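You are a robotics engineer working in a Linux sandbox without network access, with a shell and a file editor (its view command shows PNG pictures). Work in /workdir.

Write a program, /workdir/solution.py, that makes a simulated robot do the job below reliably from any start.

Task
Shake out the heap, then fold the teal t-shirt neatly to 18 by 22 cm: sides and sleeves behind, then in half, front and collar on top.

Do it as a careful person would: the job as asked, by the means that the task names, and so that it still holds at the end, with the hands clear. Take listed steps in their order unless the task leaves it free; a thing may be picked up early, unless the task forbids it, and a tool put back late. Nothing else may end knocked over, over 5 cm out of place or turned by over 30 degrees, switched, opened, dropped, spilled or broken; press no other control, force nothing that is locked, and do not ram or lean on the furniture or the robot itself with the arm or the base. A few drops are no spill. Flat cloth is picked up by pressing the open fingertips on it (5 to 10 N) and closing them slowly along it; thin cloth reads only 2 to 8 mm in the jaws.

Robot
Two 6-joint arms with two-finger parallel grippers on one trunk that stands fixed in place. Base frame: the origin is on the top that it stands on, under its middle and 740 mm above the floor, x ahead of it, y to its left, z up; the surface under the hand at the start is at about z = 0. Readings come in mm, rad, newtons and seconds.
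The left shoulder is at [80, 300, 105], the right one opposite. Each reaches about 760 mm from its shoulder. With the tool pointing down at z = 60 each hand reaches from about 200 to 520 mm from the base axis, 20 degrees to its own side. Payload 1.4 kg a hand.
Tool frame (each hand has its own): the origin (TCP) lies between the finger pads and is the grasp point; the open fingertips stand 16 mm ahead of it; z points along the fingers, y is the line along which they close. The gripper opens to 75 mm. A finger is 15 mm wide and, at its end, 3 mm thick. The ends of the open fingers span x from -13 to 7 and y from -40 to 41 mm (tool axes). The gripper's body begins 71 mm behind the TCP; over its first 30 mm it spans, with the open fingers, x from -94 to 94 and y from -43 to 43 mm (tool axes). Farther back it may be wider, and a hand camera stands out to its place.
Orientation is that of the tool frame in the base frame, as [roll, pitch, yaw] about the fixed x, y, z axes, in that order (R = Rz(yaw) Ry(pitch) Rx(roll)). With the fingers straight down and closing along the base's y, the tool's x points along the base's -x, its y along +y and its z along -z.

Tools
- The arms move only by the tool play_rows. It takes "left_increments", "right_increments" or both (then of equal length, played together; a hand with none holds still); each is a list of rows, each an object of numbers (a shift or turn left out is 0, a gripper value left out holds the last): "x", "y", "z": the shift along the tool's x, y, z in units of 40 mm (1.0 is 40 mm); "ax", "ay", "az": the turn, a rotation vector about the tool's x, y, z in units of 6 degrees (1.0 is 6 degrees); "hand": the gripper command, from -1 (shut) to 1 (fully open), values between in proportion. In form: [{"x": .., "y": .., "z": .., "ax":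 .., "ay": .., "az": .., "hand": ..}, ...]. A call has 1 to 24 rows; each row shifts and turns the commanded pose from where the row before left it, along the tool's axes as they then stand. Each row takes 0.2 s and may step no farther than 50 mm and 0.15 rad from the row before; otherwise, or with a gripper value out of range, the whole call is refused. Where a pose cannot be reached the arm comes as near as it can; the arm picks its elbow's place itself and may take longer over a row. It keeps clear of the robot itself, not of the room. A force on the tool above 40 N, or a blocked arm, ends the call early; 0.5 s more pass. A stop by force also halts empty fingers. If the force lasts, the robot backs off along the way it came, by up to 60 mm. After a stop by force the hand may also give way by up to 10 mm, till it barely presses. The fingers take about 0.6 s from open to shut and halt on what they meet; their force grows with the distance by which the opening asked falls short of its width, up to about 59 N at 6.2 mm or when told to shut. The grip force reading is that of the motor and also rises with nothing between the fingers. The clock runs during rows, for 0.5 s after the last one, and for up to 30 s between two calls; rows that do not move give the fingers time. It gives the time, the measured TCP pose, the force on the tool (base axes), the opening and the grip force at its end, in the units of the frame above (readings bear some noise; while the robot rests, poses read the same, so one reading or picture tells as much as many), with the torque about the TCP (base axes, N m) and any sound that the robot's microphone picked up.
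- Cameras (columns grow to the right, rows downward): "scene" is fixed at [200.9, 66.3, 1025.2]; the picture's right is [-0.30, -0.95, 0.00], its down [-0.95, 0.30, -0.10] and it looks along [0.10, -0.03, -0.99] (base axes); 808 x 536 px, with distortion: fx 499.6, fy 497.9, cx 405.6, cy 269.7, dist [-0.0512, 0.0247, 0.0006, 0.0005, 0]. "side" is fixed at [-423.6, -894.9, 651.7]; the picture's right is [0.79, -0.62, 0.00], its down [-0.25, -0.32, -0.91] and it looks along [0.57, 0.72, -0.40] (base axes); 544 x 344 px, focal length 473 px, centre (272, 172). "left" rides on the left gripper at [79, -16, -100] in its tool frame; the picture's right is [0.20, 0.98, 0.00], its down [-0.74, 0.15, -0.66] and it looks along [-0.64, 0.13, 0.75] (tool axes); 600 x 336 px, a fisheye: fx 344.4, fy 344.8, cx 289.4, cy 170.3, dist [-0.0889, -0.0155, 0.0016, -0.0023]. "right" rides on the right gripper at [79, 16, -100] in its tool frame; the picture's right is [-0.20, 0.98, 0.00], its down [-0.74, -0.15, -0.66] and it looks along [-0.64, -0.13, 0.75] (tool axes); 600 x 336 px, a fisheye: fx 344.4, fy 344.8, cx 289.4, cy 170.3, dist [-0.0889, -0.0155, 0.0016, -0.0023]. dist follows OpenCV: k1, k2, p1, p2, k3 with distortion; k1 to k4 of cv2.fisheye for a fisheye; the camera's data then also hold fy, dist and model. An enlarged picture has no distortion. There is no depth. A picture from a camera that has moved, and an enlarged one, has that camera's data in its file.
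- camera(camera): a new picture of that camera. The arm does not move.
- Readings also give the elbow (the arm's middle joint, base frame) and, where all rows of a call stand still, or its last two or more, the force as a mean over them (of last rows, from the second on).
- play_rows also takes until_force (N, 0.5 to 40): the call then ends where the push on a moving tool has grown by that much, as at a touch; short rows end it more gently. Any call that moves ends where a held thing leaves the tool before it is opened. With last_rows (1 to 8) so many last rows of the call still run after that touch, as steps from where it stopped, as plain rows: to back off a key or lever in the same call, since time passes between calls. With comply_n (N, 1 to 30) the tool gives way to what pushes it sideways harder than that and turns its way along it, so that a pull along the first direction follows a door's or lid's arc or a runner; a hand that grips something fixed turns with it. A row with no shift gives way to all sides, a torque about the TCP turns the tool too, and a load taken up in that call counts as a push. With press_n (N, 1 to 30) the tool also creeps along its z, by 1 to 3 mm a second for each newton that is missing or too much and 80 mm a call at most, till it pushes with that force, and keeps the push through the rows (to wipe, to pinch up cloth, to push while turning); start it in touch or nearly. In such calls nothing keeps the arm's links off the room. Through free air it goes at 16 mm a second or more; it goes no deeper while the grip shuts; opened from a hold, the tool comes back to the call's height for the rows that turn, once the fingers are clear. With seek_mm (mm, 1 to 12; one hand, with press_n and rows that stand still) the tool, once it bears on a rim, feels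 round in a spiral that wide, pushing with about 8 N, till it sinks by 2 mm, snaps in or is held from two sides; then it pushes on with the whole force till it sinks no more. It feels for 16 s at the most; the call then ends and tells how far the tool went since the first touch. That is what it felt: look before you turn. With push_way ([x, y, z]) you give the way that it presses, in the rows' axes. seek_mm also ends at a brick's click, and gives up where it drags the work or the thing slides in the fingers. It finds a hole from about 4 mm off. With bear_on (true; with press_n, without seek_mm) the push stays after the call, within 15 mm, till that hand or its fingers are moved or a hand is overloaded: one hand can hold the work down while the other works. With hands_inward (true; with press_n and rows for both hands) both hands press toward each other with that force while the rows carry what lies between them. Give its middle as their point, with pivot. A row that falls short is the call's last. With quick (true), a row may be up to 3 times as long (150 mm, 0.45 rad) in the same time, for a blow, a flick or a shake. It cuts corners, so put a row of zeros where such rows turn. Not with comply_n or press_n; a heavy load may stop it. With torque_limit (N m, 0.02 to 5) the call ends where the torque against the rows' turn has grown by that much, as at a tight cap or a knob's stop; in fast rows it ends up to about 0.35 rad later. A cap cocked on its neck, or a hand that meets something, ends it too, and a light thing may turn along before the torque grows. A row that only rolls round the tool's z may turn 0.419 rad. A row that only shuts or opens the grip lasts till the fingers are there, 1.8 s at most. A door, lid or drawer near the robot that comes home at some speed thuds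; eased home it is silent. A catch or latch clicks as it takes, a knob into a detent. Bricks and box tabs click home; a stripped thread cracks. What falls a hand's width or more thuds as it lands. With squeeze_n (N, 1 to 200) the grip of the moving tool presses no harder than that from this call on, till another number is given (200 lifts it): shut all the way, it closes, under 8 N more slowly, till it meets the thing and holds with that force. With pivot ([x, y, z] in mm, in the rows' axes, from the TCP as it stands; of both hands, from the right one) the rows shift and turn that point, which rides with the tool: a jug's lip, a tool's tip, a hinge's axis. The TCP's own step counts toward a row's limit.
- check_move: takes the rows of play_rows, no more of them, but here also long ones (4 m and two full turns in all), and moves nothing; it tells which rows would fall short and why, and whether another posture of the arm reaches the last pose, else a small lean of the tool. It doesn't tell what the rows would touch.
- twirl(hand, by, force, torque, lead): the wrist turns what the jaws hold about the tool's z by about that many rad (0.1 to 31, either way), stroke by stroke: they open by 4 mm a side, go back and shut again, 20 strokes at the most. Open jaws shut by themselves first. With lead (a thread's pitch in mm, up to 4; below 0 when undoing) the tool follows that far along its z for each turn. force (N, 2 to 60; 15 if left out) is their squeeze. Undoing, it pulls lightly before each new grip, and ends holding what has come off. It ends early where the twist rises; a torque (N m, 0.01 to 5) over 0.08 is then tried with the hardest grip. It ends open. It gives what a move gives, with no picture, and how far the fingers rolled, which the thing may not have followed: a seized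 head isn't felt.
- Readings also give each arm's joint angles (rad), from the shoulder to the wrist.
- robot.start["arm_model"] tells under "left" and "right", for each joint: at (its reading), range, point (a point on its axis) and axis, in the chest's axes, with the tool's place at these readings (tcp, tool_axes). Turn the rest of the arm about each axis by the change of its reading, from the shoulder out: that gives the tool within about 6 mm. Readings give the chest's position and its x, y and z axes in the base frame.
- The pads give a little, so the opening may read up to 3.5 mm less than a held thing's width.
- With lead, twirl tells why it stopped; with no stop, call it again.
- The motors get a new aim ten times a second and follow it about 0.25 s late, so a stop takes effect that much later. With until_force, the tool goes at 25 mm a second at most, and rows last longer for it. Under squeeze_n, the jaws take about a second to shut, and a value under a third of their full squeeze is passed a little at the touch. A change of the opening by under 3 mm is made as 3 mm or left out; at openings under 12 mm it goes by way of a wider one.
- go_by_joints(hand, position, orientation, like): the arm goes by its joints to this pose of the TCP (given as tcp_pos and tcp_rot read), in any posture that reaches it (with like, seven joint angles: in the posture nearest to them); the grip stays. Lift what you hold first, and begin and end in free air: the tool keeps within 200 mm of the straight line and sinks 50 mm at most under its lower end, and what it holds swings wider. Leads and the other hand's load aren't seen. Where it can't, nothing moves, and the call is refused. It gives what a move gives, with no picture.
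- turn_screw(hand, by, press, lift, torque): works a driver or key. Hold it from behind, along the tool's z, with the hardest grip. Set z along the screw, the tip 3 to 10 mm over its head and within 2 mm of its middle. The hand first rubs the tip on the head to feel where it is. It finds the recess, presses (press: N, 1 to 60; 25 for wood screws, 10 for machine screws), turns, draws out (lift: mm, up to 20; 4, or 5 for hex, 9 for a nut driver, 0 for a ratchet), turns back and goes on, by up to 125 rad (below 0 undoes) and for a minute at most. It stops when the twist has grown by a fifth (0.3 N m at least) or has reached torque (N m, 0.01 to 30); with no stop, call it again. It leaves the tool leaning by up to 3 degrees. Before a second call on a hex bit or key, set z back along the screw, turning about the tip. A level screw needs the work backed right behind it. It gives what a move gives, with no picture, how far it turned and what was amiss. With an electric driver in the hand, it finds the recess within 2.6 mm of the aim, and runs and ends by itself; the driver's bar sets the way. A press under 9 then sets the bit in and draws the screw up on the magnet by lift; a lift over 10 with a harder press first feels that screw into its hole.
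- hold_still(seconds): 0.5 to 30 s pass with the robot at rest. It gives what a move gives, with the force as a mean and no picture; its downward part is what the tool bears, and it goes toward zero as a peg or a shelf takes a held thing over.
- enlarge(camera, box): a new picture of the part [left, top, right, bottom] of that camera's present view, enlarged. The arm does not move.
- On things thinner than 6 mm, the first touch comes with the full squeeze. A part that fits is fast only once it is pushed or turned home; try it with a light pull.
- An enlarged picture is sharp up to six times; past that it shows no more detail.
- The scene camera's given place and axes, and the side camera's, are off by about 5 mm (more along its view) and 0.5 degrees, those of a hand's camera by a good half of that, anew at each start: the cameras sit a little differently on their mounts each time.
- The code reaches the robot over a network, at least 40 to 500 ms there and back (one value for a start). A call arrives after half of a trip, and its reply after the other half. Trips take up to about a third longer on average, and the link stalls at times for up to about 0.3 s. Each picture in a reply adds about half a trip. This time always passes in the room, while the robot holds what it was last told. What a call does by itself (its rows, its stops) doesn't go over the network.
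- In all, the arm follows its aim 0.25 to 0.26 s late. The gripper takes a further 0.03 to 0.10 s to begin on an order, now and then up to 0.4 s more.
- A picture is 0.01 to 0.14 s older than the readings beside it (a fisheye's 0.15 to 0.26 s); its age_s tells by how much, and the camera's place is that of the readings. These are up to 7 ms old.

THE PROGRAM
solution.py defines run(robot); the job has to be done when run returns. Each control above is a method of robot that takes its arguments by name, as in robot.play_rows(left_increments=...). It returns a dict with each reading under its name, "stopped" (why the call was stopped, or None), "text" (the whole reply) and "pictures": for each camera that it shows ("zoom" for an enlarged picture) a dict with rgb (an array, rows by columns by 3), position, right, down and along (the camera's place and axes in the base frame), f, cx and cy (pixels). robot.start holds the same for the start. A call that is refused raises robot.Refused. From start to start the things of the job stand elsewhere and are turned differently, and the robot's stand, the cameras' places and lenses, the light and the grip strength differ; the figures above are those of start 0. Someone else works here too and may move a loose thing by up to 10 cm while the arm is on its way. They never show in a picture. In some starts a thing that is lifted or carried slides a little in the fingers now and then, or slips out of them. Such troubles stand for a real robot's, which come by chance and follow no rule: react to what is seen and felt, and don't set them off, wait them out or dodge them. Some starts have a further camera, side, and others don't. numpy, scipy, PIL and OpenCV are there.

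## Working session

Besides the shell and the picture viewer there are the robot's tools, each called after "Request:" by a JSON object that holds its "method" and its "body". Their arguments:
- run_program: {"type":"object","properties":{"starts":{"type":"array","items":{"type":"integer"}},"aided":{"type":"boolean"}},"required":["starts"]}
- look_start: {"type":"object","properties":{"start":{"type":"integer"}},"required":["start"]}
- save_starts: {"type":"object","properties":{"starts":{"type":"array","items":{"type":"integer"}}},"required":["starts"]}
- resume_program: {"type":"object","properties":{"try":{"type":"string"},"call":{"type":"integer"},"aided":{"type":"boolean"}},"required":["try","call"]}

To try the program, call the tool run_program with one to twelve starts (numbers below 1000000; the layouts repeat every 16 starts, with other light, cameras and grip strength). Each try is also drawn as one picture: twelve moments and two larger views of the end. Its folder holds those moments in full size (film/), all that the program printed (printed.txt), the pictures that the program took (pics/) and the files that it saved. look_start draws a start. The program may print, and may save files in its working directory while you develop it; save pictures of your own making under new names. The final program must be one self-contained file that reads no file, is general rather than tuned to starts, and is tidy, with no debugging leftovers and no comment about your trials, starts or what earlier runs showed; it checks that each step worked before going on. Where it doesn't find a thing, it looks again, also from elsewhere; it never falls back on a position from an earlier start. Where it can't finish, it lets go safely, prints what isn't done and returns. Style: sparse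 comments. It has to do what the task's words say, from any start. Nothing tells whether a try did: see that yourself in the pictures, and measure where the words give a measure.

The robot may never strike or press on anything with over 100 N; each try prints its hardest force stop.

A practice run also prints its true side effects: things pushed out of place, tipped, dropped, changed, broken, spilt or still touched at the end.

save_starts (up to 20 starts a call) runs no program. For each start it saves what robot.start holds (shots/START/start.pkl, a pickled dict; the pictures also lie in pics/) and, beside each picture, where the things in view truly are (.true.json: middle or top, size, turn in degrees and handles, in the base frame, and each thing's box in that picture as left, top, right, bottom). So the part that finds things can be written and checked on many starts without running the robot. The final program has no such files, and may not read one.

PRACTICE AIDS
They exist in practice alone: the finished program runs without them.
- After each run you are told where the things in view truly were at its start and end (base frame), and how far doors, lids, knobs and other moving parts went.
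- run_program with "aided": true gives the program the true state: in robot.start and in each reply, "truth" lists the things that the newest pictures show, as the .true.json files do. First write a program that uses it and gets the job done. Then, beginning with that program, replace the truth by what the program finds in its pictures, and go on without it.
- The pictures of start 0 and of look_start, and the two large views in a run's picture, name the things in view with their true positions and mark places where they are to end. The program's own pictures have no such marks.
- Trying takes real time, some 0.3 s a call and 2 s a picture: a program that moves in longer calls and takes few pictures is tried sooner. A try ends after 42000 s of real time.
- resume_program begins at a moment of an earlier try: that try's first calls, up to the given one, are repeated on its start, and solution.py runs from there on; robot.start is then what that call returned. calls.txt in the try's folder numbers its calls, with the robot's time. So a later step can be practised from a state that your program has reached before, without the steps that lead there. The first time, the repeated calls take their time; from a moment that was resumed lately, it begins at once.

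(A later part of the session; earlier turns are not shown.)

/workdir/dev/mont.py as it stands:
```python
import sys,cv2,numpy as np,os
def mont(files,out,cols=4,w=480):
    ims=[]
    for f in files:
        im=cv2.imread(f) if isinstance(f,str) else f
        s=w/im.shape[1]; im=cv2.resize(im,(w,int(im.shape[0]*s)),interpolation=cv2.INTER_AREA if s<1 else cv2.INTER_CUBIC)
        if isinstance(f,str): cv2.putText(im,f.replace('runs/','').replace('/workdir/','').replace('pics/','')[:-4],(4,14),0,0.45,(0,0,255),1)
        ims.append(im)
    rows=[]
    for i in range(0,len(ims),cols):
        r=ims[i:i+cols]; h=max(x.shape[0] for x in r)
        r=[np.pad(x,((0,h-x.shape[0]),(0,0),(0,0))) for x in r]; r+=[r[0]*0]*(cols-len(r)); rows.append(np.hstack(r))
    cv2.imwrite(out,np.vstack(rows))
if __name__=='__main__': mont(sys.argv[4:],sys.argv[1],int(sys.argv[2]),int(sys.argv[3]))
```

Request:
{"method": "run_program", "body": {"starts": [0,1,4,6,9,14,5,2], "aided": true}}

```text
start 0: the program ran to its end; ended at 203 s after 89 calls; force stops 0; side effects: tee is still touched; picture: runs/009_start0/film.png
truly, at the start (base frame, mm): teal t-shirt middle [184.0, -113.0, 32.0], its own corners (two of the hem, then the upper outer ends) [[152.0, -132.0, 2.0], [178.0, -78.0, 1.0], [181.0, -18.0, 1.0], [213.0, -169.0, 1.0]], the middle of its top edge [205.0, -95.0, 61.0], 19% lying open; black diamond middle [210.0, -517.0, 17.0], turned -106.0 degrees; beige diamond middle [135.0, -517.0, 8.0], turned -68.0 degrees; gold diamond middle [210.0, -602.0, 13.0], turned -64.0 degrees; black diamond middle [135.0, -602.0, 17.0], turned -111.0 degrees; beige diamond middle [60.0, -517.0, 8.0], turned -94.0 degrees
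truly, at the end (base frame, mm): teal t-shirt middle [468.0, -25.0, 17.0], its own corners (two of the hem, then the upper outer ends) [[488.0, 230.0, 11.0], [441.0, 105.0, 2.0], [463.0, -207.0, 1.0], [312.0, 23.0, 1.0]], the middle of its top edge [419.0, -183.0, 6.0], 41% lying open; lighthouse project board middle [255.0, 2.0, -305.0], turned -90.0 degrees; black diamond middle [210.0, -517.0, 17.0], turned -106.0 degrees

start 1: the program ran to its end; ended at 109 s after 53 calls; force stops 0; side effects: tee is still touched; picture: runs/009_start1/film.png
truly, at the start (base frame, mm): teal t-shirt middle [230.0, -332.0, 32.0], its own corners (two of the hem, then the upper outer ends) [[200.0, -353.0, 2.0], [222.0, -298.0, 1.0], [221.0, -237.0, 1.0], [264.0, -386.0, 1.0]], the middle of its top edge [250.0, -312.0, 61.0], 19% lying open; black diamond middle [260.0, -667.0, 17.0], turned -106.0 degrees
truly, at the end (base frame, mm): teal t-shirt middle [373.0, -23.0, 18.0], its own corners (two of the hem, then the upper outer ends) [[513.0, 51.0, 18.0], [510.0, -122.0, 27.0], [284.0, -201.0, 15.0], [281.0, 26.0, 72.0]], the middle of its top edge [227.0, -14.0, 2.0], 53% lying open

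start 4: the program ran to its end; ended at 202 s after 105 calls; force stops 0; side effects: tee is still touched; picture: runs/009_start4/film.png
truly, at the start (base frame, mm): teal t-shirt middle [280.0, -130.0, 32.0], its own corners (two of the hem, then the upper outer ends) [[256.0, -158.0, 2.0], [264.0, -99.0, 1.0], [247.0, -41.0, 1.0], [327.0, -174.0, 1.0]], the middle of its top edge [294.0, -106.0, 61.0], 19% lying open; black diamond middle [260.0, -567.0, 17.0], turned -106.0 degrees; beige diamond middle [185.0, -567.0, 8.0], turned -68.0 degrees; gold diamond middle [260.0, -652.0, 13.0], turned -64.0 degrees; beige diamond middle [110.0, -567.0, 8.0], turned -94.0 degrees; black diamond middle [185.0, -652.0, 17.0], turned -111.0 degrees
truly, at the end (base frame, mm): teal t-shirt middle [468.0, 0.0, 29.0], its own corners (two of the hem, then the upper outer ends) [[324.0, 162.0, 2.0], [299.0, -151.0, 2.0], [483.0, -232.0, 65.0], [477.0, 232.0, 61.0]], the middle of its top edge [483.0, 8.0, 6.0], 53% lying open; black diamond middle [260.0, -567.0, 17.0], turned -106.0 degrees

start 6: the program ran to its end; ended at 200 s after 97 calls; force stops 0; side effects: tee is still touched; picture: runs/009_start6/film.png
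truly, at the start (base frame, mm): teal t-shirt middle [278.0, -152.0, 32.0], its own corners (two of the hem, then the upper outer ends) [[251.0, -178.0, 2.0], [265.0, -119.0, 1.0], [254.0, -59.0, 1.0], [320.0, -200.0, 1.0]], the middle of its top edge [295.0, -129.0, 61.0], 19% lying open; black diamond middle [260.0, -567.0, 17.0], turned -106.0 degrees; beige diamond middle [185.0, -567.0, 8.0], turned -68.0 degrees; gold diamond middle [260.0, -652.0, 13.0], turned -64.0 degrees
truly, at the end (base frame, mm): teal t-shirt middle [492.0, -27.0, 23.0], its own corners (two of the hem, then the upper outer ends) [[432.0, 51.0, 1.0], [542.0, 137.0, 6.0], [492.0, 29.0, 17.0], [421.0, -94.0, 2.0]], the middle of its top edge [497.0, -194.0, 45.0], 24% lying open

start 9: the program ran to its end; ended at 201 s after 89 calls; force stops 0; side effects: tee is still touched; picture: runs/009_start9/film.png
truly, at the start (base frame, mm): teal t-shirt middle [236.0, -255.0, 32.0], its own corners (two of the hem, then the upper outer ends) [[204.0, -273.0, 2.0], [231.0, -219.0, 1.0], [235.0, -159.0, 1.0], [265.0, -311.0, 1.0]], the middle of its top edge [258.0, -236.0, 61.0], 19% lying open; black diamond middle [260.0, -567.0, 17.0], turned -106.0 degrees; beige diamond middle [185.0, -567.0, 8.0], turned -68.0 degrees; gold diamond middle [260.0, -652.0, 13.0], turned -64.0 degrees; beige diamond middle [110.0, -567.0, 8.0], turned -94.0 degrees; black diamond middle [185.0, -652.0, 17.0], turned -111.0 degrees
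truly, at the end (base frame, mm): teal t-shirt middle [238.0, -14.0, 388.0], its own corners (two of the hem, then the upper outer ends) [[218.0, 212.0, 454.0], [317.0, -2.0, 344.0], [231.0, -215.0, 460.0], [208.0, 105.0, 181.0]], the middle of its top edge [237.0, -137.0, 280.0], 18% lying open

start 14: the program ran to its end; ended at 203 s after 101 calls; force stops 0; side effects: tee is still touched; picture: runs/009_start14/film.png
truly, at the start (base frame, mm): teal t-shirt middle [281.0, -176.0, 32.0], its own corners (two of the hem, then the upper outer ends) [[247.0, -191.0, 2.0], [280.0, -140.0, 1.0], [290.0, -81.0, 1.0], [304.0, -235.0, 1.0]], the middle of its top edge [304.0, -160.0, 61.0], 19% lying open; black diamond middle [260.0, -567.0, 17.0], turned -106.0 degrees; beige diamond middle [185.0, -567.0, 8.0], turned -68.0 degrees; gold diamond middle [260.0, -652.0, 13.0], turned -64.0 degrees; beige diamond middle [110.0, -567.0, 8.0], turned -94.0 degrees; black diamond middle [185.0, -652.0, 17.0], turned -111.0 degrees
truly, at the end (base frame, mm): teal t-shirt middle [367.0, 25.0, 7.0], its own corners (two of the hem, then the upper outer ends) [[511.0, 156.0, 21.0], [511.0, -102.0, 13.0], [233.0, -111.0, 13.0], [322.0, 196.0, 10.0]], the middle of its top edge [176.0, 36.0, 7.0], 74% lying open; black diamond middle [260.0, -567.0, 17.0], turned -106.0 degrees; beige diamond middle [185.0, -567.0, 8.0], turned -68.0 degrees

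start 5: the program ran to its end; ended at 201 s after 91 calls; force stops 0; side effects: tee is still touched; picture: runs/009_start5/film.png
truly, at the start (base frame, mm): teal t-shirt middle [147.0, -104.0, 32.0], its own corners (two of the hem, then the upper outer ends) [[129.0, -137.0, 2.0], [125.0, -77.0, 1.0], [96.0, -23.0, 1.0], [201.0, -137.0, 1.0]], the middle of its top edge [156.0, -78.0, 61.0], 19% lying open; black diamond middle [210.0, -517.0, 17.0], turned -106.0 degrees; beige diamond middle [135.0, -517.0, 8.0], turned -68.0 degrees; gold diamond middle [210.0, -602.0, 13.0], turned -64.0 degrees; black diamond middle [135.0, -602.0, 17.0], turned -111.0 degrees; beige diamond middle [60.0, -517.0, 8.0], turned -94.0 degrees
truly, at the end (base frame, mm): teal t-shirt middle [244.0, -8.0, 417.0], its own corners (two of the hem, then the upper outer ends) [[219.0, 238.0, 448.0], [267.0, 45.0, 372.0], [219.0, -237.0, 443.0], [263.0, 109.0, 218.0]], the middle of its top edge [256.0, -137.0, 303.0], 18% lying open

start 2: the program ran to its end; ended at 202 s after 95 calls; force stops 0; side effects: tee is still touched; picture: runs/009_start2/film.png
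truly, at the start (base frame, mm): teal t-shirt middle [167.0, 102.0, 32.0], its own corners (two of the hem, then the upper outer ends) [[201.0, 117.0, 2.0], [168.0, 66.0, 1.0], [158.0, 7.0, 1.0], [144.0, 161.0, 1.0]], the middle of its top edge [144.0, 86.0, 61.0], 19% lying open; beige diamond middle [240.0, 517.0, 8.0], turned 86.0 degrees; beige diamond middle [165.0, 517.0, 8.0], turned 112.0 degrees; beige diamond middle [240.0, 602.0, 8.0], turned 110.0 degrees; black diamond middle [90.0, 517.0, 17.0], turned 74.0 degrees; black diamond middle [165.0, 602.0, 17.0], turned 69.0 degrees; gold diamond middle [90.0, 602.0, 13.0], turned 116.0 degrees
truly, at the end (base frame, mm): teal t-shirt middle [291.0, 202.0, 239.0], its own corners (two of the hem, then the upper outer ends) [[272.0, 191.0, 5.0], [254.0, 129.0, 174.0], [283.0, 179.0, 506.0], [334.0, 235.0, 49.0]], the middle of its top edge [291.0, 136.0, 279.0], 10% lying open; beige diamond middle [240.0, 517.0, 8.0], turned 86.0 degrees; beige diamond middle [165.0, 517.0, 8.0], turned 112.0 degrees; beige diamond middle [240.0, 602.0, 8.0], turned 110.0 degrees; black diamond middle [90.0, 517.0, 17.0], turned 74.0 degrees; black diamond middle [165.0, 602.0, 17.0], turned 69.0 degrees; gold diamond middle [90.0, 602.0, 13.0], turned 116.0 degrees
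```

```bash
cd /workdir; cut -c1-210 runs/009_start0/log.txt | head -60; python3 dev/mont.py dev/m.png 8 250 $(for s in 0 1 4 6 9 14 5 2; do ls runs/009_start$s/v0[1-8]*.jpg; done)
```

```text
#1 [1.7|6] survey l [294 409 163] e[ 4 -1 -2] F[1 0 0] o75.0 | r [ 295 -411  165] e[ 5 -1  0] F[1 0 0] o75.0
#2    v01_take_hold area 25814 print 0 open 0.19 top 97.0 [[152, -132, 2], [178, -78, 1], [181, -18, 1], [213, -169, 1], [205, -95, 61]]
    pinch right [190.51 -19.62] closing 141 (asked -39) fingers [ 0.  0. -1.]
#3 [4.7|17] pinch r [183 -20 102] e[-7 -1  2] F[-1 -3 -2] o50.0
#5 [6.9|81] pinch r [186 -16   7] e[-5  3 12] F[1 2 9] o49.9
#6 [8.3|182] pinch r [188 -19   7] e[-3  1 12] F[0 0 6] o4.8
#7 [13.0|456] take_tail r [262 195 544] e[ 2 -5  4] F[ 0 -2 -1] o4.7
#8 [16.4|574] take_tail r [ 279 -311   99] e[-1 -1  4] F[1 0 2] o4.6
#9    v02_take_tail area 31148 print 709 open 0.25 top 123.0 [[185, 76, 2], [253, -91, 2], [281, -308, 95], [295, 46, 4], [275, -199, 2]]
    pinch left [199.2   67.27] closing 54 (asked 54) fingers [ 0. -0. -1.]
#10 [19.9|684] pinch l [199  62   3] e[ 0 -5  8] F[0 0 8] o44.9
#11 [25.7|899] pinch l [197  61   3] e[-2 -6  8] F[0 0 7] o4.9
#12 [28.6|993] stretch l [242 198 467] e[-3 -4 -3] F[ 0 -1  3] o4.4 | r [ 246 -203  466] e[ 1 -1 -4] F[ 1  0 -2] o4.6
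#13 [29.7|1020] stretch l [244 211 469] e[-1 -7 -1] F[ 0 -2  1] o4.6 | r [ 244 -212  472] e[-1  5  2] F[-1  0  3] o4.6
#14 [30.8|1049] stretch l [242 222 466] e[ -3 -12  -4] F[ 0 -4  2] o4.7 | r [ 245 -223  472] e[ 0 10  2] F[-1  4  2] o4.6
#15 [35.2|1177] spread l [476 217  60] e[ -4 -12   0] F[-4 -2 -2] o4.6 | r [ 476 -215   63] e[-4 15  3] F[-4  2 -2] o4.6
#16    v03_spread area 42571 print 0 open 0.3 top 90.0 [[458, 222, 52], [369, 20, 2], [478, -210, 61], [399, 141, 1], [420, -104, 2]]
#17 [37.6|1248] spread l [479 224 101] e[-1 -6 -9] F[-2  0 -2] o60.4
    pinch left [408.29 138.09] closing 43 (asked 43) fingers [ 0.08 -0.09 -0.99]
#18 [40.1|1309] pinch l [411 137   2] e[ 2 -1  7] F[1 1 2] o40.4
#19 [41.5|1349] pinch l [410 137   2] e[ 2 -1  7] F[-1  1  2] o2.0
#20 [44.3|1422] stretch l [243 185 463] e[-2 -4 -7] F[ 0 -1 -4] o2.0 | r [ 246 -187  466] e[ 1  2 -4] F[ 2 -1 -1] o4.6
#21 [45.3|1452] stretch l [244 197 467] e[-1 -9 -3] F[0 0 0] o2.0 | r [ 247 -202  468] e[ 2  4 -2] F[-2  2  0] o4.6
#22 [46.6|1487] stretch l [244 210 466] e[ -1 -12  -4] F[ 0 -4  0] o2.0 | r [ 245 -215  470] e[0 7 0] F[-1  4  3] o4.6
#23 [51.0|1622] spread l [475 210  61] e[ -5 -10   1] F[-4 -1 -1] o2.0 | r [ 473 -210   58] e[-7 10 -2] F[-3  1 -1] o4.6
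#24    v04_spread area 48690 print 0 open 0.33 top 91.0 [[363, 131, 8], [431, -35, 1], [475, -205, 55], [481, 208, 59], [425, -48, 32]]
#25 [53.6|1802] spread l [479 217 102] e[-1 -2 -8] F[ 0  0 -2] o60.5
    pinch left [335.02 111.02] closing 53 (asked 53) fingers [ 0. -0. -1.]
#26 [55.9|1963] pinch l [336 109   1] e[ 1 -2  6] F[0 0 6] o39.5
#27 [61.7|2372] pinch l [336 109   2] e[ 1 -2  7] F[ 0 -1  4] o3.8
#28 [64.5|2568] stretch l [243 183 466] e[-2  0 -4] F[-2 -2 -4] o3.8 | r [ 245 -181  467] e[ 0  2 -3] F[ 0  0 -3] o4.6
#29 [65.6|2633] stretch l [244 195 469] e[-1 -4 -1] F[-1 -2 -2] o3.8 | r [ 245 -196  470] e[0 3 0] F[-1  2  2] o4.6
#30 [67.1|2702] stretch l [245 208 467] e[ 0 -7 -3] F[ 0 -1 -3] o3.8 | r [ 247 -206  472] e[2 9 2] F[ 1  1 -2] o4.6
#31 [68.2|2755] stretch l [241 220 464] e[ -4 -11  -6] F[ 0 -4  3] o3.8 | r [ 245 -219  471] e[ 0 12  1] F[1 4 4] o4.6
#32 [72.5|2970] spread l [470 214  59] e[-10 -12  -1] F[-2 -2  0] o3.8 | r [ 476 -213   59] e[-4 13 -1] F[-3  2 -2] o4.6
#33    v05_spread area 32069 print 261 open 0.23 top 96.0 [[487, 218, 55], [411, 34, 2], [479, -208, 58], [510, 126, 7], [447, -58, 43]]
#34 [75.2|3127] spread l [477 223 101] e[-3 -3 -9] F[-1  0 -2] o60.1
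    pinch left [409.    26.38] closing 91 (asked 91) fingers [ 0.12  0.   -0.99]
#35 [77.6|3252] pinch l [409  24   5] e[ 0 -2 10] F[-1  2  5] o40.0
#36 [79.1|3322] pinch l [412  20   5] e[ 3 -6 10] F[ 1 -1  6] o1.8
#37 [82.2|3445] stretch l [245 134 466] e[ 0  1 -4] F[ 0  0 -4] o1.8 | r [ 248 -134  469] e[ 3  0 -1] F[ 1 -1  0] o4.6
#38 [83.2|3473] stretch l [246 148 470] e[ 1 -1  0] F[-1 -1  1] o1.8 | r [ 248 -148  470] e[3 2 0] F[ 0  2 -2] o4.6
#39 [84.3|3503] stretch l [243 162 468] e[-2 -3 -2] F[ 0 -1  2] o1.8 | r [ 243 -163  471] e[-2  2  1] F[0 3 3] o4.6
#40 [85.5|3541] stretch l [245 171 470] e[  0 -10   0] F[-1 -4  1] o1.8 | r [ 245 -171  472] e[ 0 10  2] F[0 3 2] o4.6
#41 [89.9|3680] spread l [475 168  61] e[ -5 -10   1] F[-5  0 -2] o1.8 | r [ 477 -166   64] e[-3 12  4] F[-4  1 -2] o4.6
#42    v06_spread area 58221 print 0 open 0.4 top 84.0 [[293, 143, 2], [470, 152, 15], [479, -161, 61], [333, -66, 12], [479, -43, 60]]
#43 [93.5|3769] let_go l [290 410 160] e[ 0  0 -5] F[ 0  0 -2] o74.6
#44 [98.3|3882] take_tail r [260 198 543] e[ 0 -2  3] F[ 0 -2 -2] o4.4
#45 [101.7|3962] take_tail r [ 282 -308   97] e[2 2 2] F[-1  0 -1] o4.3
#46    v07_take_tail area 33297 print 824 open 0.27 top 120.0 [[231, 90, 2], [249, -119, 1], [287, -304, 90], [265, 61, 32], [279, -191, 7]]
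    pinch left [222.64  82.45] closing 14 (asked 14) fingers [ 0. -0. -1.]
#47 [105.6|4043] pinch l [221  80   2] e[-2 -2  7] F[-1  0  6] o44.8
#48 [111.4|4302] pinch l [220  80   3] e[-3 -2  8] F[0 0 6] o5.6
#49 [114.1|4397] stretch l [246 203 460] e[  1  -5 -10] F[ 1  1 -2] o5.4 | r [ 248 -209  466] e[ 3 -2 -4] F[ 0  2 -4] o4.3
#50 [115.2|4428] stretch l [248 216 464] e[ 3 -8 -6] F[ 1  0 -4] o5.4 | r [ 248 -221  468] e[ 3  2 -2] F[ 0  3 -2] o4.3
#51 [116.2|4460] stretch l [244 230 465] e[ -1 -10  -5] F[-1 -3  2] o5.6 | r [ 244 -235  469] e[-1  4 -1] F[-1  2  1] o4.4
#52 [117.3|4482] stretch l [246 240 466] e[  1 -16  -4] F[ 1 -5 -2] o5.9 | r [ 245 -246  471] e[ 0 10  1] F[-1  3  2] o4.4
#53 [121.8|4640] spread l [474 237  62] e[ -6 -13   2] F[-5 -2 -2] o5.6 | r [ 474 -233   58] e[-6 17 -2] F[-2  2 -2] o4.4
#54    v08_spread area 41991 print 0 open 0.29 top 79.0 [[469, 238, 57], [364, 31, 6], [479, -226, 55], [379, 105, 1], [410, -139, 2]]
#55 [124.3|4740] spread r [ 479 -245  101] e[-1  5 -9] F[-2  0 -2] o60.4
```

View /workdir/dev/m.png

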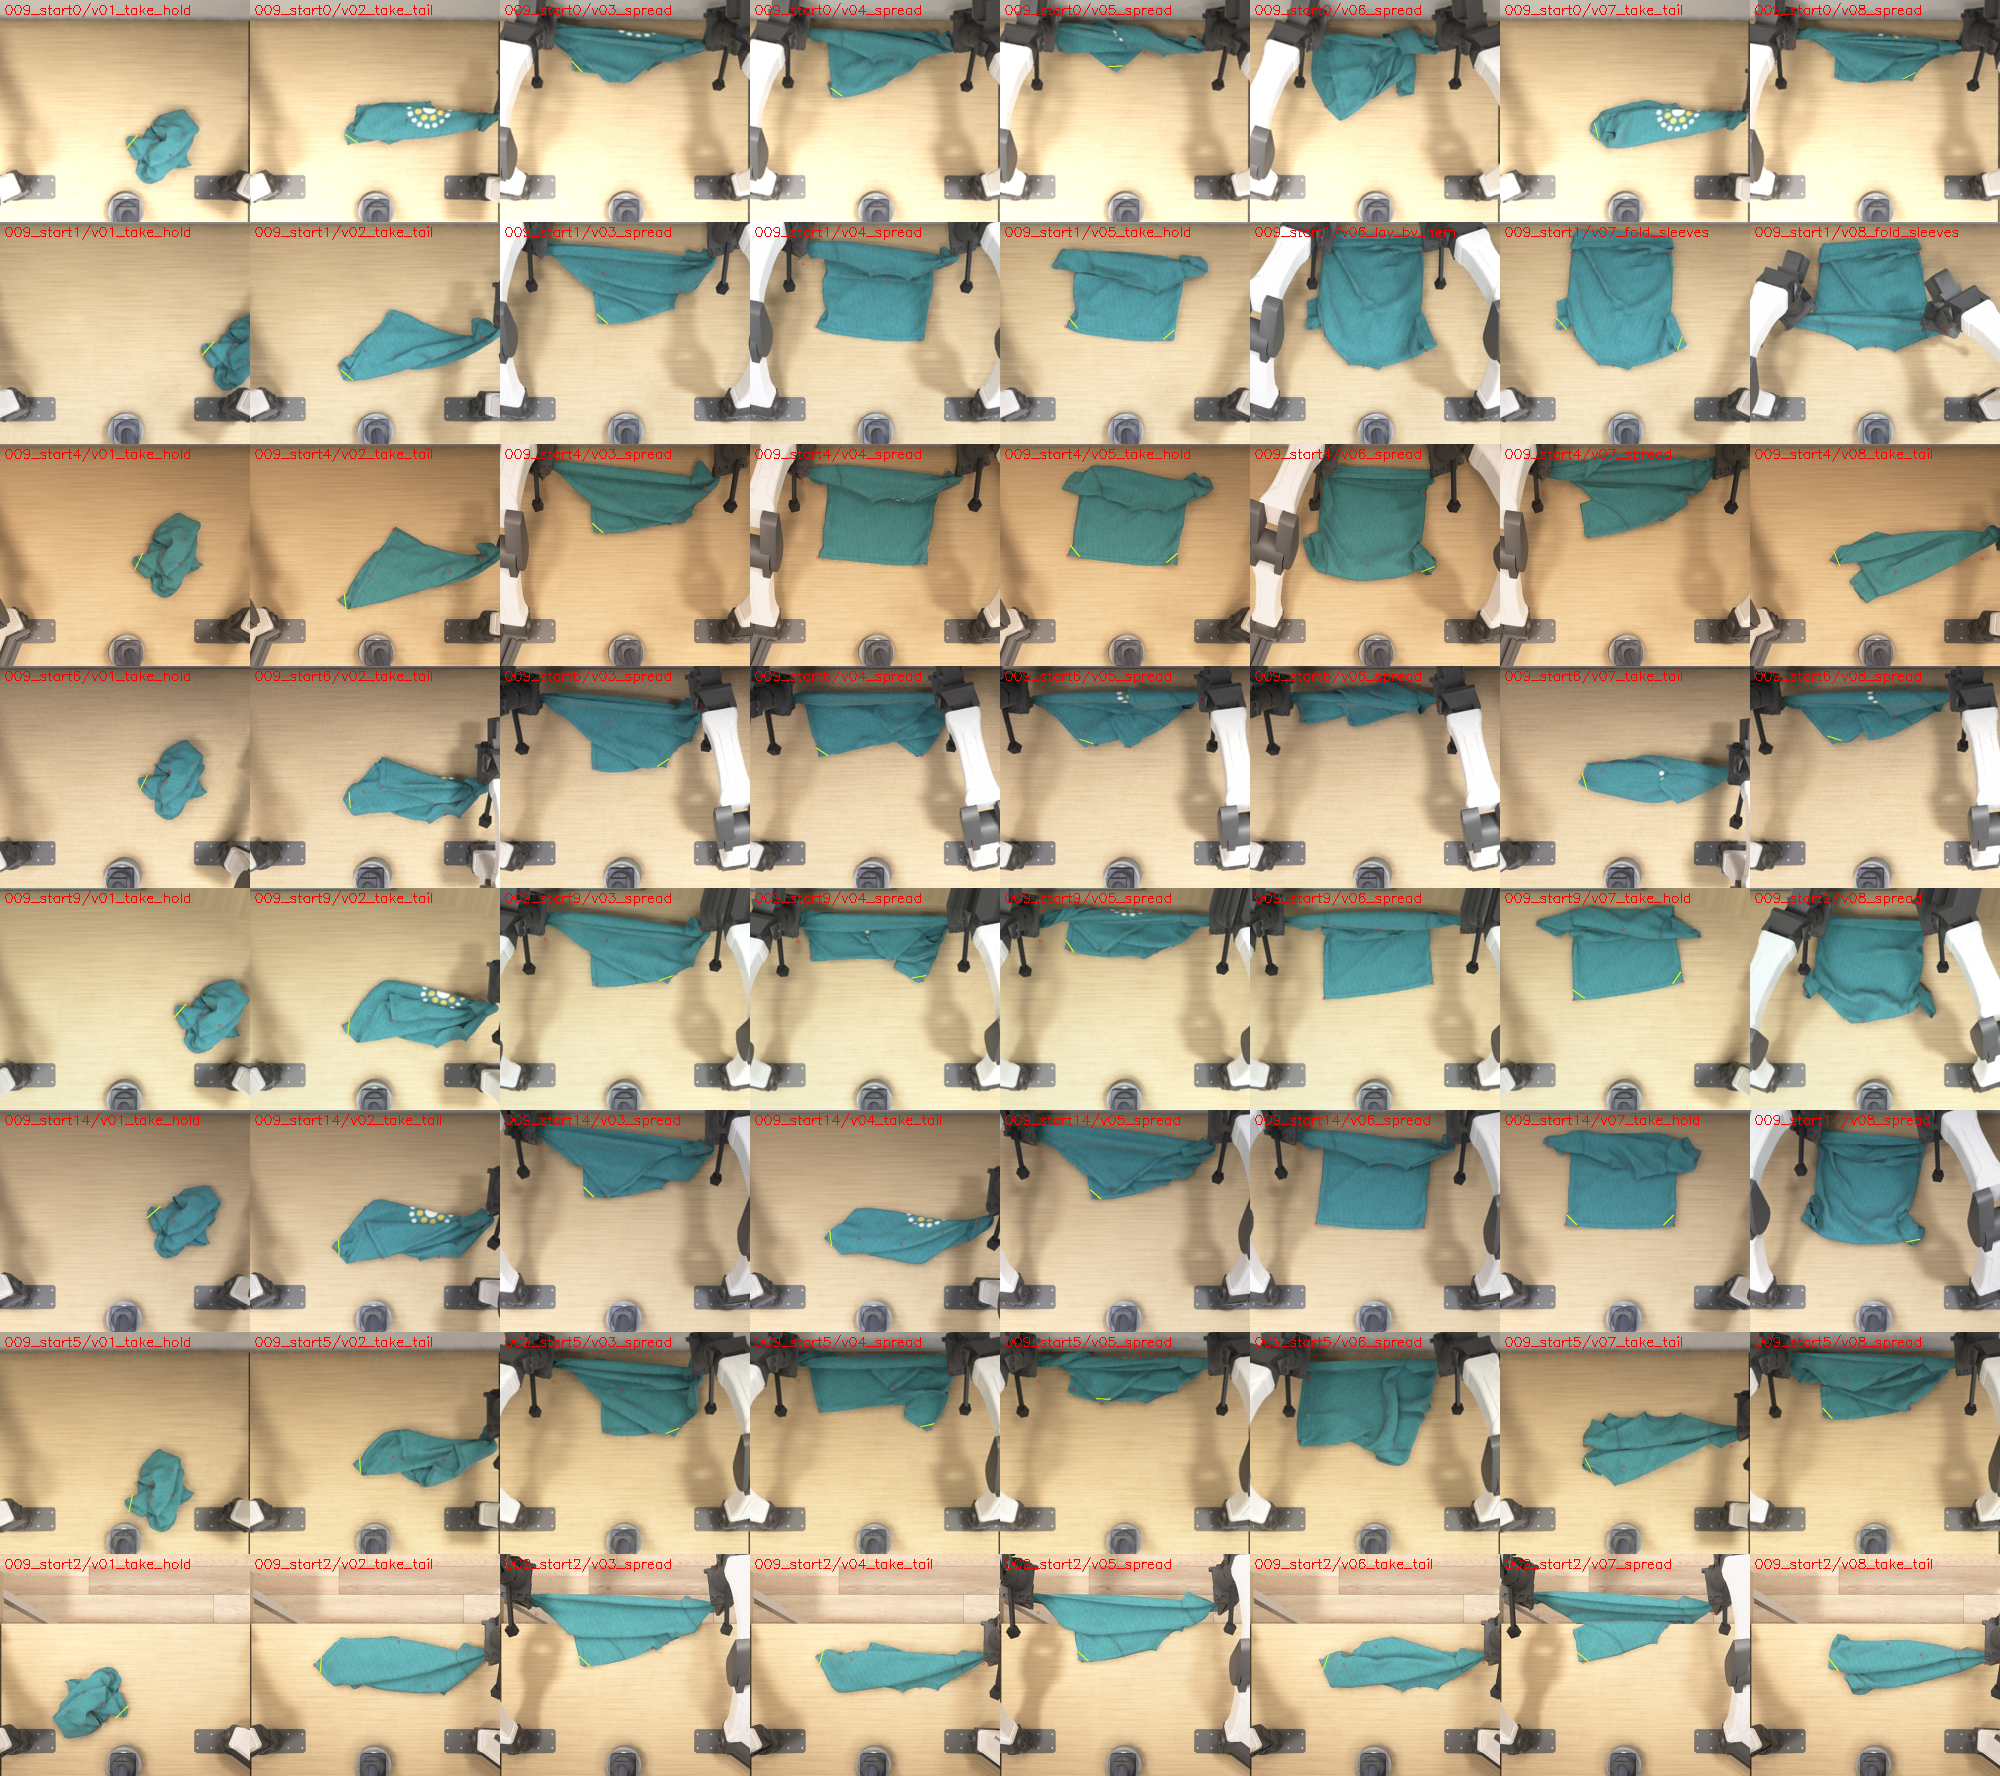

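```bash
cd /workdir; for s in 14 2; do echo == $s; cut -c1-170 runs/009_start$s/log.txt | sed -n '14,30p'; done; echo; for s in 0 1 4 6 9 14 5 2; do echo == $s; grep -h -e setback -e '!' -e Error runs/009_start$s/log.txt | cut -c1-200| sort | uniq -c; done; for s in 4 9 14; do echo == $s; grep -A12 'v0[57]_take_hold' runs/009_start$s/log.txt | cut -c1-170 | head -13; done
```

```text
== 14
#13 [25.1|809] stretch l [242 228 467] e[-3 -3 -3] F[1 0 2] o2.6 | r [ 244 -226  470] e[-1  5  0] F[0 1 0] o3.5
#14 [26.2|838] stretch l [242 239 469] e[-3 -8 -1] F[ 0  0 -2] o2.6 | r [ 247 -240  471] e[2 7 1] F[ 0  3 -3] o3.5
#15 [27.3|864] stretch l [244 249 468] e[ -1 -14  -2] F[ 1 -2 -4] o2.6 | r [ 251 -250  471] e[ 6 13  1] F[ 1  5 -2] o3.5
#16 [31.6|971] spread l [488 243  59] e[ -2 -13  -1] F[-4 -3 -1] o2.2 | r [ 484 -244   61] e[-6 12  1] F[-4  2 -1] o3.5
#17    v03_spread area 65107 print 0 open 0.38 top 90.0 [[483, 243, 64], [351, 54, 19], [481, -231, 57], [359, 103, 1], [408, -138, 2]]
#18 [33.8|1026] spread l [488 255 103] e[-2 -2 -7] F[-4  0 -2] o60.2
    pinch left [363.51 104.29] closing 44 (asked 44) fingers [ 0. -0. -1.]
#19 [36.2|1079] pinch l [363  99   2] e[ 0 -5  7] F[ 1 -2  3] o40.0
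#20 [37.5|1110] pinch l [364 101   1] e[ 1 -3  6] F[-1  0  1] o0.0
setback: the left hand holds no cloth
#21 [40.7|1182] let_go l [290 412 157] e[ 0  2 -8] F[-1 -1 -3] o74.6
#22 [45.8|1278] take_tail r [263 196 544] e[ 3 -4  4] F[0 1 2] o3.5
#23 [49.1|1357] take_tail r [ 279 -310  100] e[-1  0  5] F[0 1 2] o3.5
#24    v04_take_tail area 46121 print 0 open 0.34 top 119.0 [[229, 140, 2], [213, -76, 1], [271, -297, 92], [229, 45, 2], [245, -195, 2]]
    pinch left [230.6  128.09] closing 6 (asked 6) fingers [ 0. -0. -1.]
#25 [52.7|1456] pinch l [231 126   3] e[ 1 -2  8] F[-2 -1 11] o44.5
#26 [54.6|1512] pinch l [235 126   3] e[ 4 -2  8] F[ 0 -2  7] o2.2
== 2
#13 [27.9|750] stretch l [243 229 466] e[-2 -2 -4] F[-1 -1  2] o3.4 | r [ 245 -234  468] e[ 0 -3 -2] F[0 0 2] o1.3
#14 [28.7|769] stretch l [244 243 468] e[-1 -4 -2] F[ 1  1 -4] o3.4 | r [ 245 -245  469] e[ 0  2 -1] F[ 0  2 -1] o1.3
#15 [29.6|789] stretch l [246 257 468] e[ 1 -6 -2] F[ 0 -2 -3] o3.4 | r [ 245 -257  470] e[0 6 0] F[ 0  2 -1] o1.3
#16 [33.5|871] spread l [439 255  59] e[ 0 -9 -1] F[-4 -1 -2] o3.4 | r [ 438 -256   54] e[-1  9 -6] F[-3  2 -2] o1.3
#17    v03_spread area 66799 print 0 open 0.47 top 81.0 [[426, 255, 71], [499, 46, -127], [429, -259, 30], [278, 115, 1], [342, -122, 2]]
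#18 [35.7|920] spread l [440 265 103] e[ 1  1 -7] F[4 0 0] o60.2
    pinch left [291.2  117.02] closing 48 (asked 48) fingers [ 0. -0. -1.]
#19 [37.7|953] pinch l [291 113   2] e[-1 -4  7] F[ 0 -2  5] o39.8
#20 [38.9|970] pinch l [291 114   2] e[ 0 -3  7] F[ 1 -1  2] o0.0
setback: the left hand holds no cloth
#21 [41.7|1009] let_go l [290 409 166] e[ 0 -1  1] F[-2 -2 -2] o74.9
#22 [46.4|1092] take_tail r [265 195 546] e[ 5 -5  6] F[-1 -3 -5] o1.3
#23 [49.6|1163] take_tail r [ 282 -308   98] e[2 2 3] F[0 0 0] o1.3
#24    v04_take_tail area 43971 print 0 open 0.32 top 104.0 [[307, 164, 2], [337, 12, 2], [284, -312, 88], [296, 68, 14], [215, -130, 2]]
    pinch left [299.96 154.56] closing -16 (asked -16) fingers [-0. -0. -1.]
#25 [53.2|1251] pinch l [300 152   4] e[ 0 -3  9] F[-2 -2  8] o44.6
#26 [55.0|1294] pinch l [307 150   4] e[ 7 -4  9] F[0 0 4] o2.7

== 0
      1 setback: the left hand holds no cloth
== 1
      1    ! ['left hand out of reach, approached as far as the arm can: row 8 (row 8: the arm would meet the other arm; short by 29.0 mm and 0.0 rad)']
== 4
== 6
      1 setback: the left hand holds no cloth
== 9
== 14
      1 setback: the left hand holds no cloth
== 5
== 2
      4 setback: the left hand holds no cloth
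== 4
#27    v05_take_hold area 85231 print 0 open 0.59 top 43.0 [[277, 165, 5], [252, -149, 8], [504, -224, 7], [477, 161, 3], [412, -63, 7]]
    pinch left [292.26 144.08] closing 40 (asked 220) fingers [ 0. -0. -1.]
    pinch right [ 271.49 -135.31] closing 130 (asked -50) fingers [ 0.  0. -1.]
#28 [49.8|1276] pinch l [289 145 103] e[-3  1  3] F[-3  3 -2] o39.8 | r [ 267 -139   99] e[-5 -3 -1] F[-1  0  0] o40.0
#30 [51.5|1294] pinch l [293 141   2] e[ 1 -3  7] F[1 0 8] o39.6 | r [ 272 -133    3] e[1 2 8] F[0 1 8] o40.0
#31 [57.1|1440] pinch l [291 139   3] e[-1 -5  8] F[ 1 -1  6] o3.0 | r [ 272 -133    3] e[1 2 8] F[-1 -2  5] o2.7
#32 [59.4|1493] stretch l [244 138 465] e[-1 -4 -5] F[ 2  1 -4] o3.0 | r [ 246 -140  464] e[ 1  1 -6] F[0 1 2] o2.6
#33 [60.3|1509] stretch l [244 147 468] e[ -1 -10  -2] F[ 1 -2  0] o3.0 | r [ 247 -149  469] e[ 2  9 -1] F[ 1  1 -4] o2.6
#34 [64.7|1677] spread l [487 144  59] e[ -3 -11  -1] F[-4 -1 -1] o3.0 | r [ 485 -146   64] e[-5  9  4] F[-5 -1  0] o2.6
#35    v06_spread area 98363 print 0 open 0.63 top 77.0 [[462, 154, 63], [457, -145, 64], [226, -160, 5], [315, 198, 1], [249, 20, 2]]
#36 [66.7|1789] spread r [ 489 -153  115] e[-1  2  5] F[-6 -2 -2] o60.3
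    pinch right [ 238.86 -153.25] closing 113 (asked 113) fingers [ 0.  0. -1.]
#37 [68.9|1912] pinch r [ 242 -153    2] e[4 0 7] F[0 0 9] o40.3
== 9
#45    v07_take_hold area 81241 print 0 open 0.56 top 52.0 [[277, 148, 2], [329, -168, 2], [460, -216, 2], [499, 243, 2], [482, 5, 12]]
    pinch left [294.05 132.86] closing 55 (asked 235) fingers [ 0. -0. -1.]
    pinch right [ 341.14 -148.62] closing 145 (asked -35) fingers [ 0.  0. -1.]
#46 [100.3|3433] pinch l [292 138 101] e[-2  5  1] F[-2  2 -2] o40.0 | r [ 338 -151  100] e[-3 -2  0] F[-3 -2 -1] o39.7
#48 [102.3|3448] pinch l [295 133   2] e[1 0 7] F[ 1 -1  6] o40.0 | r [ 344 -147    2] e[3 1 7] F[-1  1  7] o39.4
#49 [108.1|3607] pinch l [296 134   2] e[2 1 7] F[0 0 5] o4.1 | r [ 343 -147    3] e[2 2 8] F[0 0 5] o2.7
#50 [110.6|3669] stretch l [246 137 465] e[  1 -10  -5] F[ 1  0 -5] o4.1 | r [ 248 -141  465] e[ 3  6 -5] F[0 2 3] o2.7
#51 [111.6|3691] stretch l [242 149 464] e[ -3 -14  -6] F[ 0 -4  2] o4.1 | r [ 243 -149  471] e[-2 14  1] F[-2  5  3] o3.0
#52 [116.0|3768] spread l [485 146  56] e[ -5 -10  -4] F[-4  0 -2] o3.8 | r [ 484 -143   61] e[-6 13  1] F[-1  2  1] o2.7
#53    v08_spread area 86284 print 0 open 0.6 top 75.0 [[459, 149, 56], [463, -150, 62], [233, -164, 3], [301, 196, 18], [215, 34, 3]]
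#54 [119.6|3818] let_go l [293 409 157] e[ 3 -1 -8] F[1 0 0] o75.1
#55 [124.5|3876] take_tail r [260 210 540] e[ 0 10  0] F[ 0 -3 -3] o2.7
#56 [127.9|3917] take_tail r [ 281 -305   94] e[ 1  5 -1] F[2 1 1] o2.7
== 14
#43    v07_take_hold area 91413 print 0 open 0.63 top 36.0 [[268, 172, 2], [266, -143, 12], [464, -206, 3], [506, 223, 3], [432, -4, 6]]
    pinch left [283.71 153.43] closing 45 (asked 225) fingers [ 0. -0. -1.]
    pinch right [ 282.14 -125.86] closing 135 (asked -45) fingers [ 0.  0. -1.]
#44 [86.5|2883] pinch l [281 156 100] e[-3  3  0] F[-2  1 -1] o39.7 | r [ 277 -127   99] e[-5 -1 -1] F[ 0 -1 -1] o40.0
#46 [88.4|2909] pinch l [286 151   3] e[ 2 -2  8] F[0 0 8] o39.7 | r [ 283 -123    5] e[ 1  3 10] F[-1  1  7] o40.0
#47 [94.1|3180] pinch l [284 150   3] e[ 0 -4  8] F[0 1 8] o2.6 | r [ 286 -125    5] e[ 3  1 10] F[0 0 6] o2.6
#48 [96.6|3275] stretch l [243 140 464] e[-2 -2 -6] F[-1 -2  1] o2.6 | r [ 244 -139  468] e[-1  3 -2] F[ 1 -1 -3] o2.2
#49 [97.5|3302] stretch l [242 153 469] e[-3 -5 -1] F[ 0 -4  2] o2.6 | r [ 243 -148  468] e[-2 10 -2] F[2 0 1] o2.2
#50 [98.7|3320] stretch l [244 158 469] e[ -1 -16  -1] F[-1 -5 -1] o2.6 | r [ 247 -157  469] e[ 2 17 -1] F[ 2  3 -4] o2.2
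#51 [103.0|3417] spread l [488 149  60] e[ -2 -15   0] F[-5 -1 -1] o2.6 | r [ 487 -150   62] e[-3 15  2] F[-3  3  0] o2.2
#52    v08_spread area 92825 print 0 open 0.59 top 81.0 [[468, 157, 55], [462, -126, 48], [217, -114, 17], [269, 177, 30], [264, 38, 2]]
#53 [105.0|3466] spread r [ 491 -160  113] e[1 4 3] F[-5 -1 -2] o60.2
    pinch right [ 223.64 -109.74] closing 103 (asked 103) fingers [ 0.  0. -1.]
```

```bash
cd /workdir; cut -c1-190 runs/009_start1/log.txt | sed -n '28,90p'; python3 dev/mont.py dev/m.png 3 600 runs/009_start1/v0[5-9]*.jpg runs/009_start1/v1*.jpg
```

```text
#26 [62.8|1559] let_go l [291 406 167] e[ 1 -4  2] F[2 2 1] o74.5 | r [ 293 -410  164] e[ 3  0 -1] F[ 2 -1  2] o75.0
#27    v05_take_hold area 81347 print 0 open 0.57 top 43.0 [[297, 170, 2], [260, -130, 2], [488, -224, 1], [471, 196, 1], [409, -39, 15]]
    pinch left [309.14 149.25] closing 40 (asked 220) fingers [ 0. -0. -1.]
    pinch right [ 275.49 -126.48] closing 130 (asked -50) fingers [ 0.  0. -1.]
#28 [65.8|1568] pinch l [304 153 102] e[-6  3  2] F[ 0  0 -1] o39.5 | r [ 274 -130  100] e[-1 -3  0] F[-2 -2 -1] o40.1
#30 [68.1|1586] pinch l [310 147   2] e[ 1 -2  7] F[1 0 7] o39.5 | r [ 278 -124    3] e[3 2 8] F[1 0 6] o39.9
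#31 [74.0|1966] pinch l [309 146   2] e[ 0 -3  7] F[ 1 -1  4] o3.4 | r [ 278 -123    3] e[2 4 8] F[0 0 6] o2.5
#32 [76.8|2109] stretch l [243 136 470] e[-2 -5  0] F[ 2  0 -3] o3.4 | r [ 245 -136  466] e[ 0  4 -4] F[0 1 2] o2.5
#33 [78.0|2167] stretch l [243 145 471] e[ -2 -11   1] F[ 1 -3  2] o3.4 | r [ 246 -145  469] e[ 1 11 -1] F[ 0  3 -2] o2.5
#35 [85.5|2535] lay_by_hem l [531 140  25] e[ -4 -13   3] F[ 3 -3  1] o3.4 | r [ 535 -143   23] e[0 9 1] F[3 2 1] o2.5
#36    v06_lay_by_hem area 108512 print 0 open 0.72 top 47.0 [[502, 153, 17], [516, -136, 23], [229, -148, 20], [294, 185, 2], [184, 33, 3]]
laid 175.0 [531.01 139.58  24.63] 0
#37 [89.1|2645] let_go l [289 411 161] e[-1  1 -4] F[ 1 -1  0] o74.7 | r [ 290 -410  159] e[ 0  0 -6] F[ 0  0 -2] o75.0
#38    v07_fold_sleeves area 111787 print 0 open 0.75 top 35.0 [[512, 154, 27], [510, -128, 27], [229, -148, 19], [294, 185, 2], [184, 33, 2]]
frame [179.89  20.66] [ 1.   -0.04] 294.7892180867867 6.789218086786718 390.2421694686521
    pinch left [307.19 182.62] closing 43 (asked 43) fingers [ 0. -0. -1.]
    pinch right [ 250.53 -158.09] closing 162 (asked 162) fingers [ 0.  0. -1.]
#40 [92.8|2657] pinch l [304 185 100] e[-3  2  0] F[-2  2 -2] o39.5 | r [ 244 -162   99] e[-6 -4 -1] F[-1 -2  0] o40.1
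#42 [95.2|2686] pinch l [308 181   1] e[ 1 -2  6] F[0 0 7] o39.5 | r [ 252 -155    3] e[1 3 8] F[1 1 8] o39.9
#43 [97.5|2775] pinch l [306 180   2] e[-1 -3  7] F[-2  0  5] o3.2 | r [ 252 -156    3] e[2 2 8] F[-1  0  8] o4.4
#44 [98.6|2826] fold_sleeves l [296 197  21] e[ 1 -4 -4] F[ 2 -2  0] o3.2 | r [ 278 -170   24] e[-3 -2 -1] F[-3 -1 -1] o4.4
#45 [99.7|2869] fold_sleeves l [296 207  22] e[ 1 -4 -3] F[ 1 -1  1] o3.2 | r [ 282 -176   24] e[ 1  3 -1] F[1 2 0] o4.4
#46 [100.8|2903] fold_sleeves l [298 217  23] e[ 2 -4 -2] F[ 0 -1  0] o3.2 | r [ 282 -185   25] e[1 3 0] F[ 0  1 -1] o4.4
#47 [101.9|2942] fold_sleeves l [298 227  23] e[ 2 -5 -2] F[ 2 -1  0] o3.2 | r [ 282 -195   26] e[3 3 1] F[1 2 1] o4.4
#48 [103.0|2981] fold_sleeves l [298 236  23] e[ 1 -6 -2] F[ 1 -2  0] o3.2 | r [ 283 -202   25] e[4 6 0] F[1 2 0] o4.4
#49 [104.0|3026] fold_sleeves l [298 242  23] e[ 1 -9 -2] F[ 1 -3  1] o3.2 | r [ 284 -207   26] e[ 5 11  1] F[1 4 1] o4.4
sleeves 224.52870815372694
#50    v08_fold_sleeves area 92441 print 0 open 0.66 top 52.0 [[472, 159, 28], [509, -122, 27], [284, -204, 25], [290, 251, 21], [240, -3, 5]]
#52 [106.3|3152] fold_sleeves l [298 236  16] e[ 2 -5  4] F[0 0 0] o3.2 | r [ 284 -200   16] e[5 8 4] F[0 0 1] o4.4
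   ! ['left hand out of reach, approached as far as the arm can: row 8 (row 8: the arm would meet the other arm; short by 29.0 mm and 0.0 rad)']
#53 [108.8|3257] fold_sleeves l [287  13  76] e[0 0 0] F[-1  2 -2] o3.2
Traceback (most recent call last):
  File "solution.py", line 836, in run
    try: experiment(Job(Spy(robot)))
         ~~~~~~~~~~^^^^^^^^^^^^^^^^^
  File "solution.py", line 854, in experiment
    frame = job.fold_sleeves()
  File "solution.py", line 691, in fold_sleeves
    arms.move(*self.arc(side, frame, u, half, FOLDED_WIDTH - half + 10, 0.72 * reach, 20), holding=[side])
    ~~~~~~~~~^^^^^^^^^^^^^^^^^^^^^^^^^^^^^^^^^^^^^^^^^^^^^^^^^^^^^^^^^^^^^^^^^^^^^^^^^^^^^^^^^^^^^^^^^^^^^
  File "solution.py", line 791, in move
    try: _move(self, *steps, **kw)
         ~~~~~^^^^^^^^^^^^^^^^^^^^
  File "solution.py", line 240, in move
    raise Setback(f"the {side} hand fell short")
<run_path>.Setback: the left hand fell short
[ WARN:0@0.024] global loadsave.cpp:275 findDecoder imread_('runs/009_start1/v1*.jpg'): can't open/read file: check file path/integrity
Traceback (most recent call last):
  File "/workdir/dev/mont.py", line 14, in <module>
    if __name__=='__main__': mont(sys.argv[4:],sys.argv[1],int(sys.argv[2]),int(sys.argv[3]))
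                             ~~~~^^^^^^^^^^^^^^^^^^^^^^^^^^^^^^^^^^^^^^^^^^^^^^^^^^^^^^^^^^^^
  File "/workdir/dev/mont.py", line 6, in mont
    s=w/im.shape[1]; im=cv2.resize(im,(w,int(im.shape[0]*s)),interpolation=cv2.INTER_AREA if s<1 else cv2.INTER_CUBIC)
        ^^^^^^^^
AttributeError: 'NoneType' object has no attribute 'shape'
```

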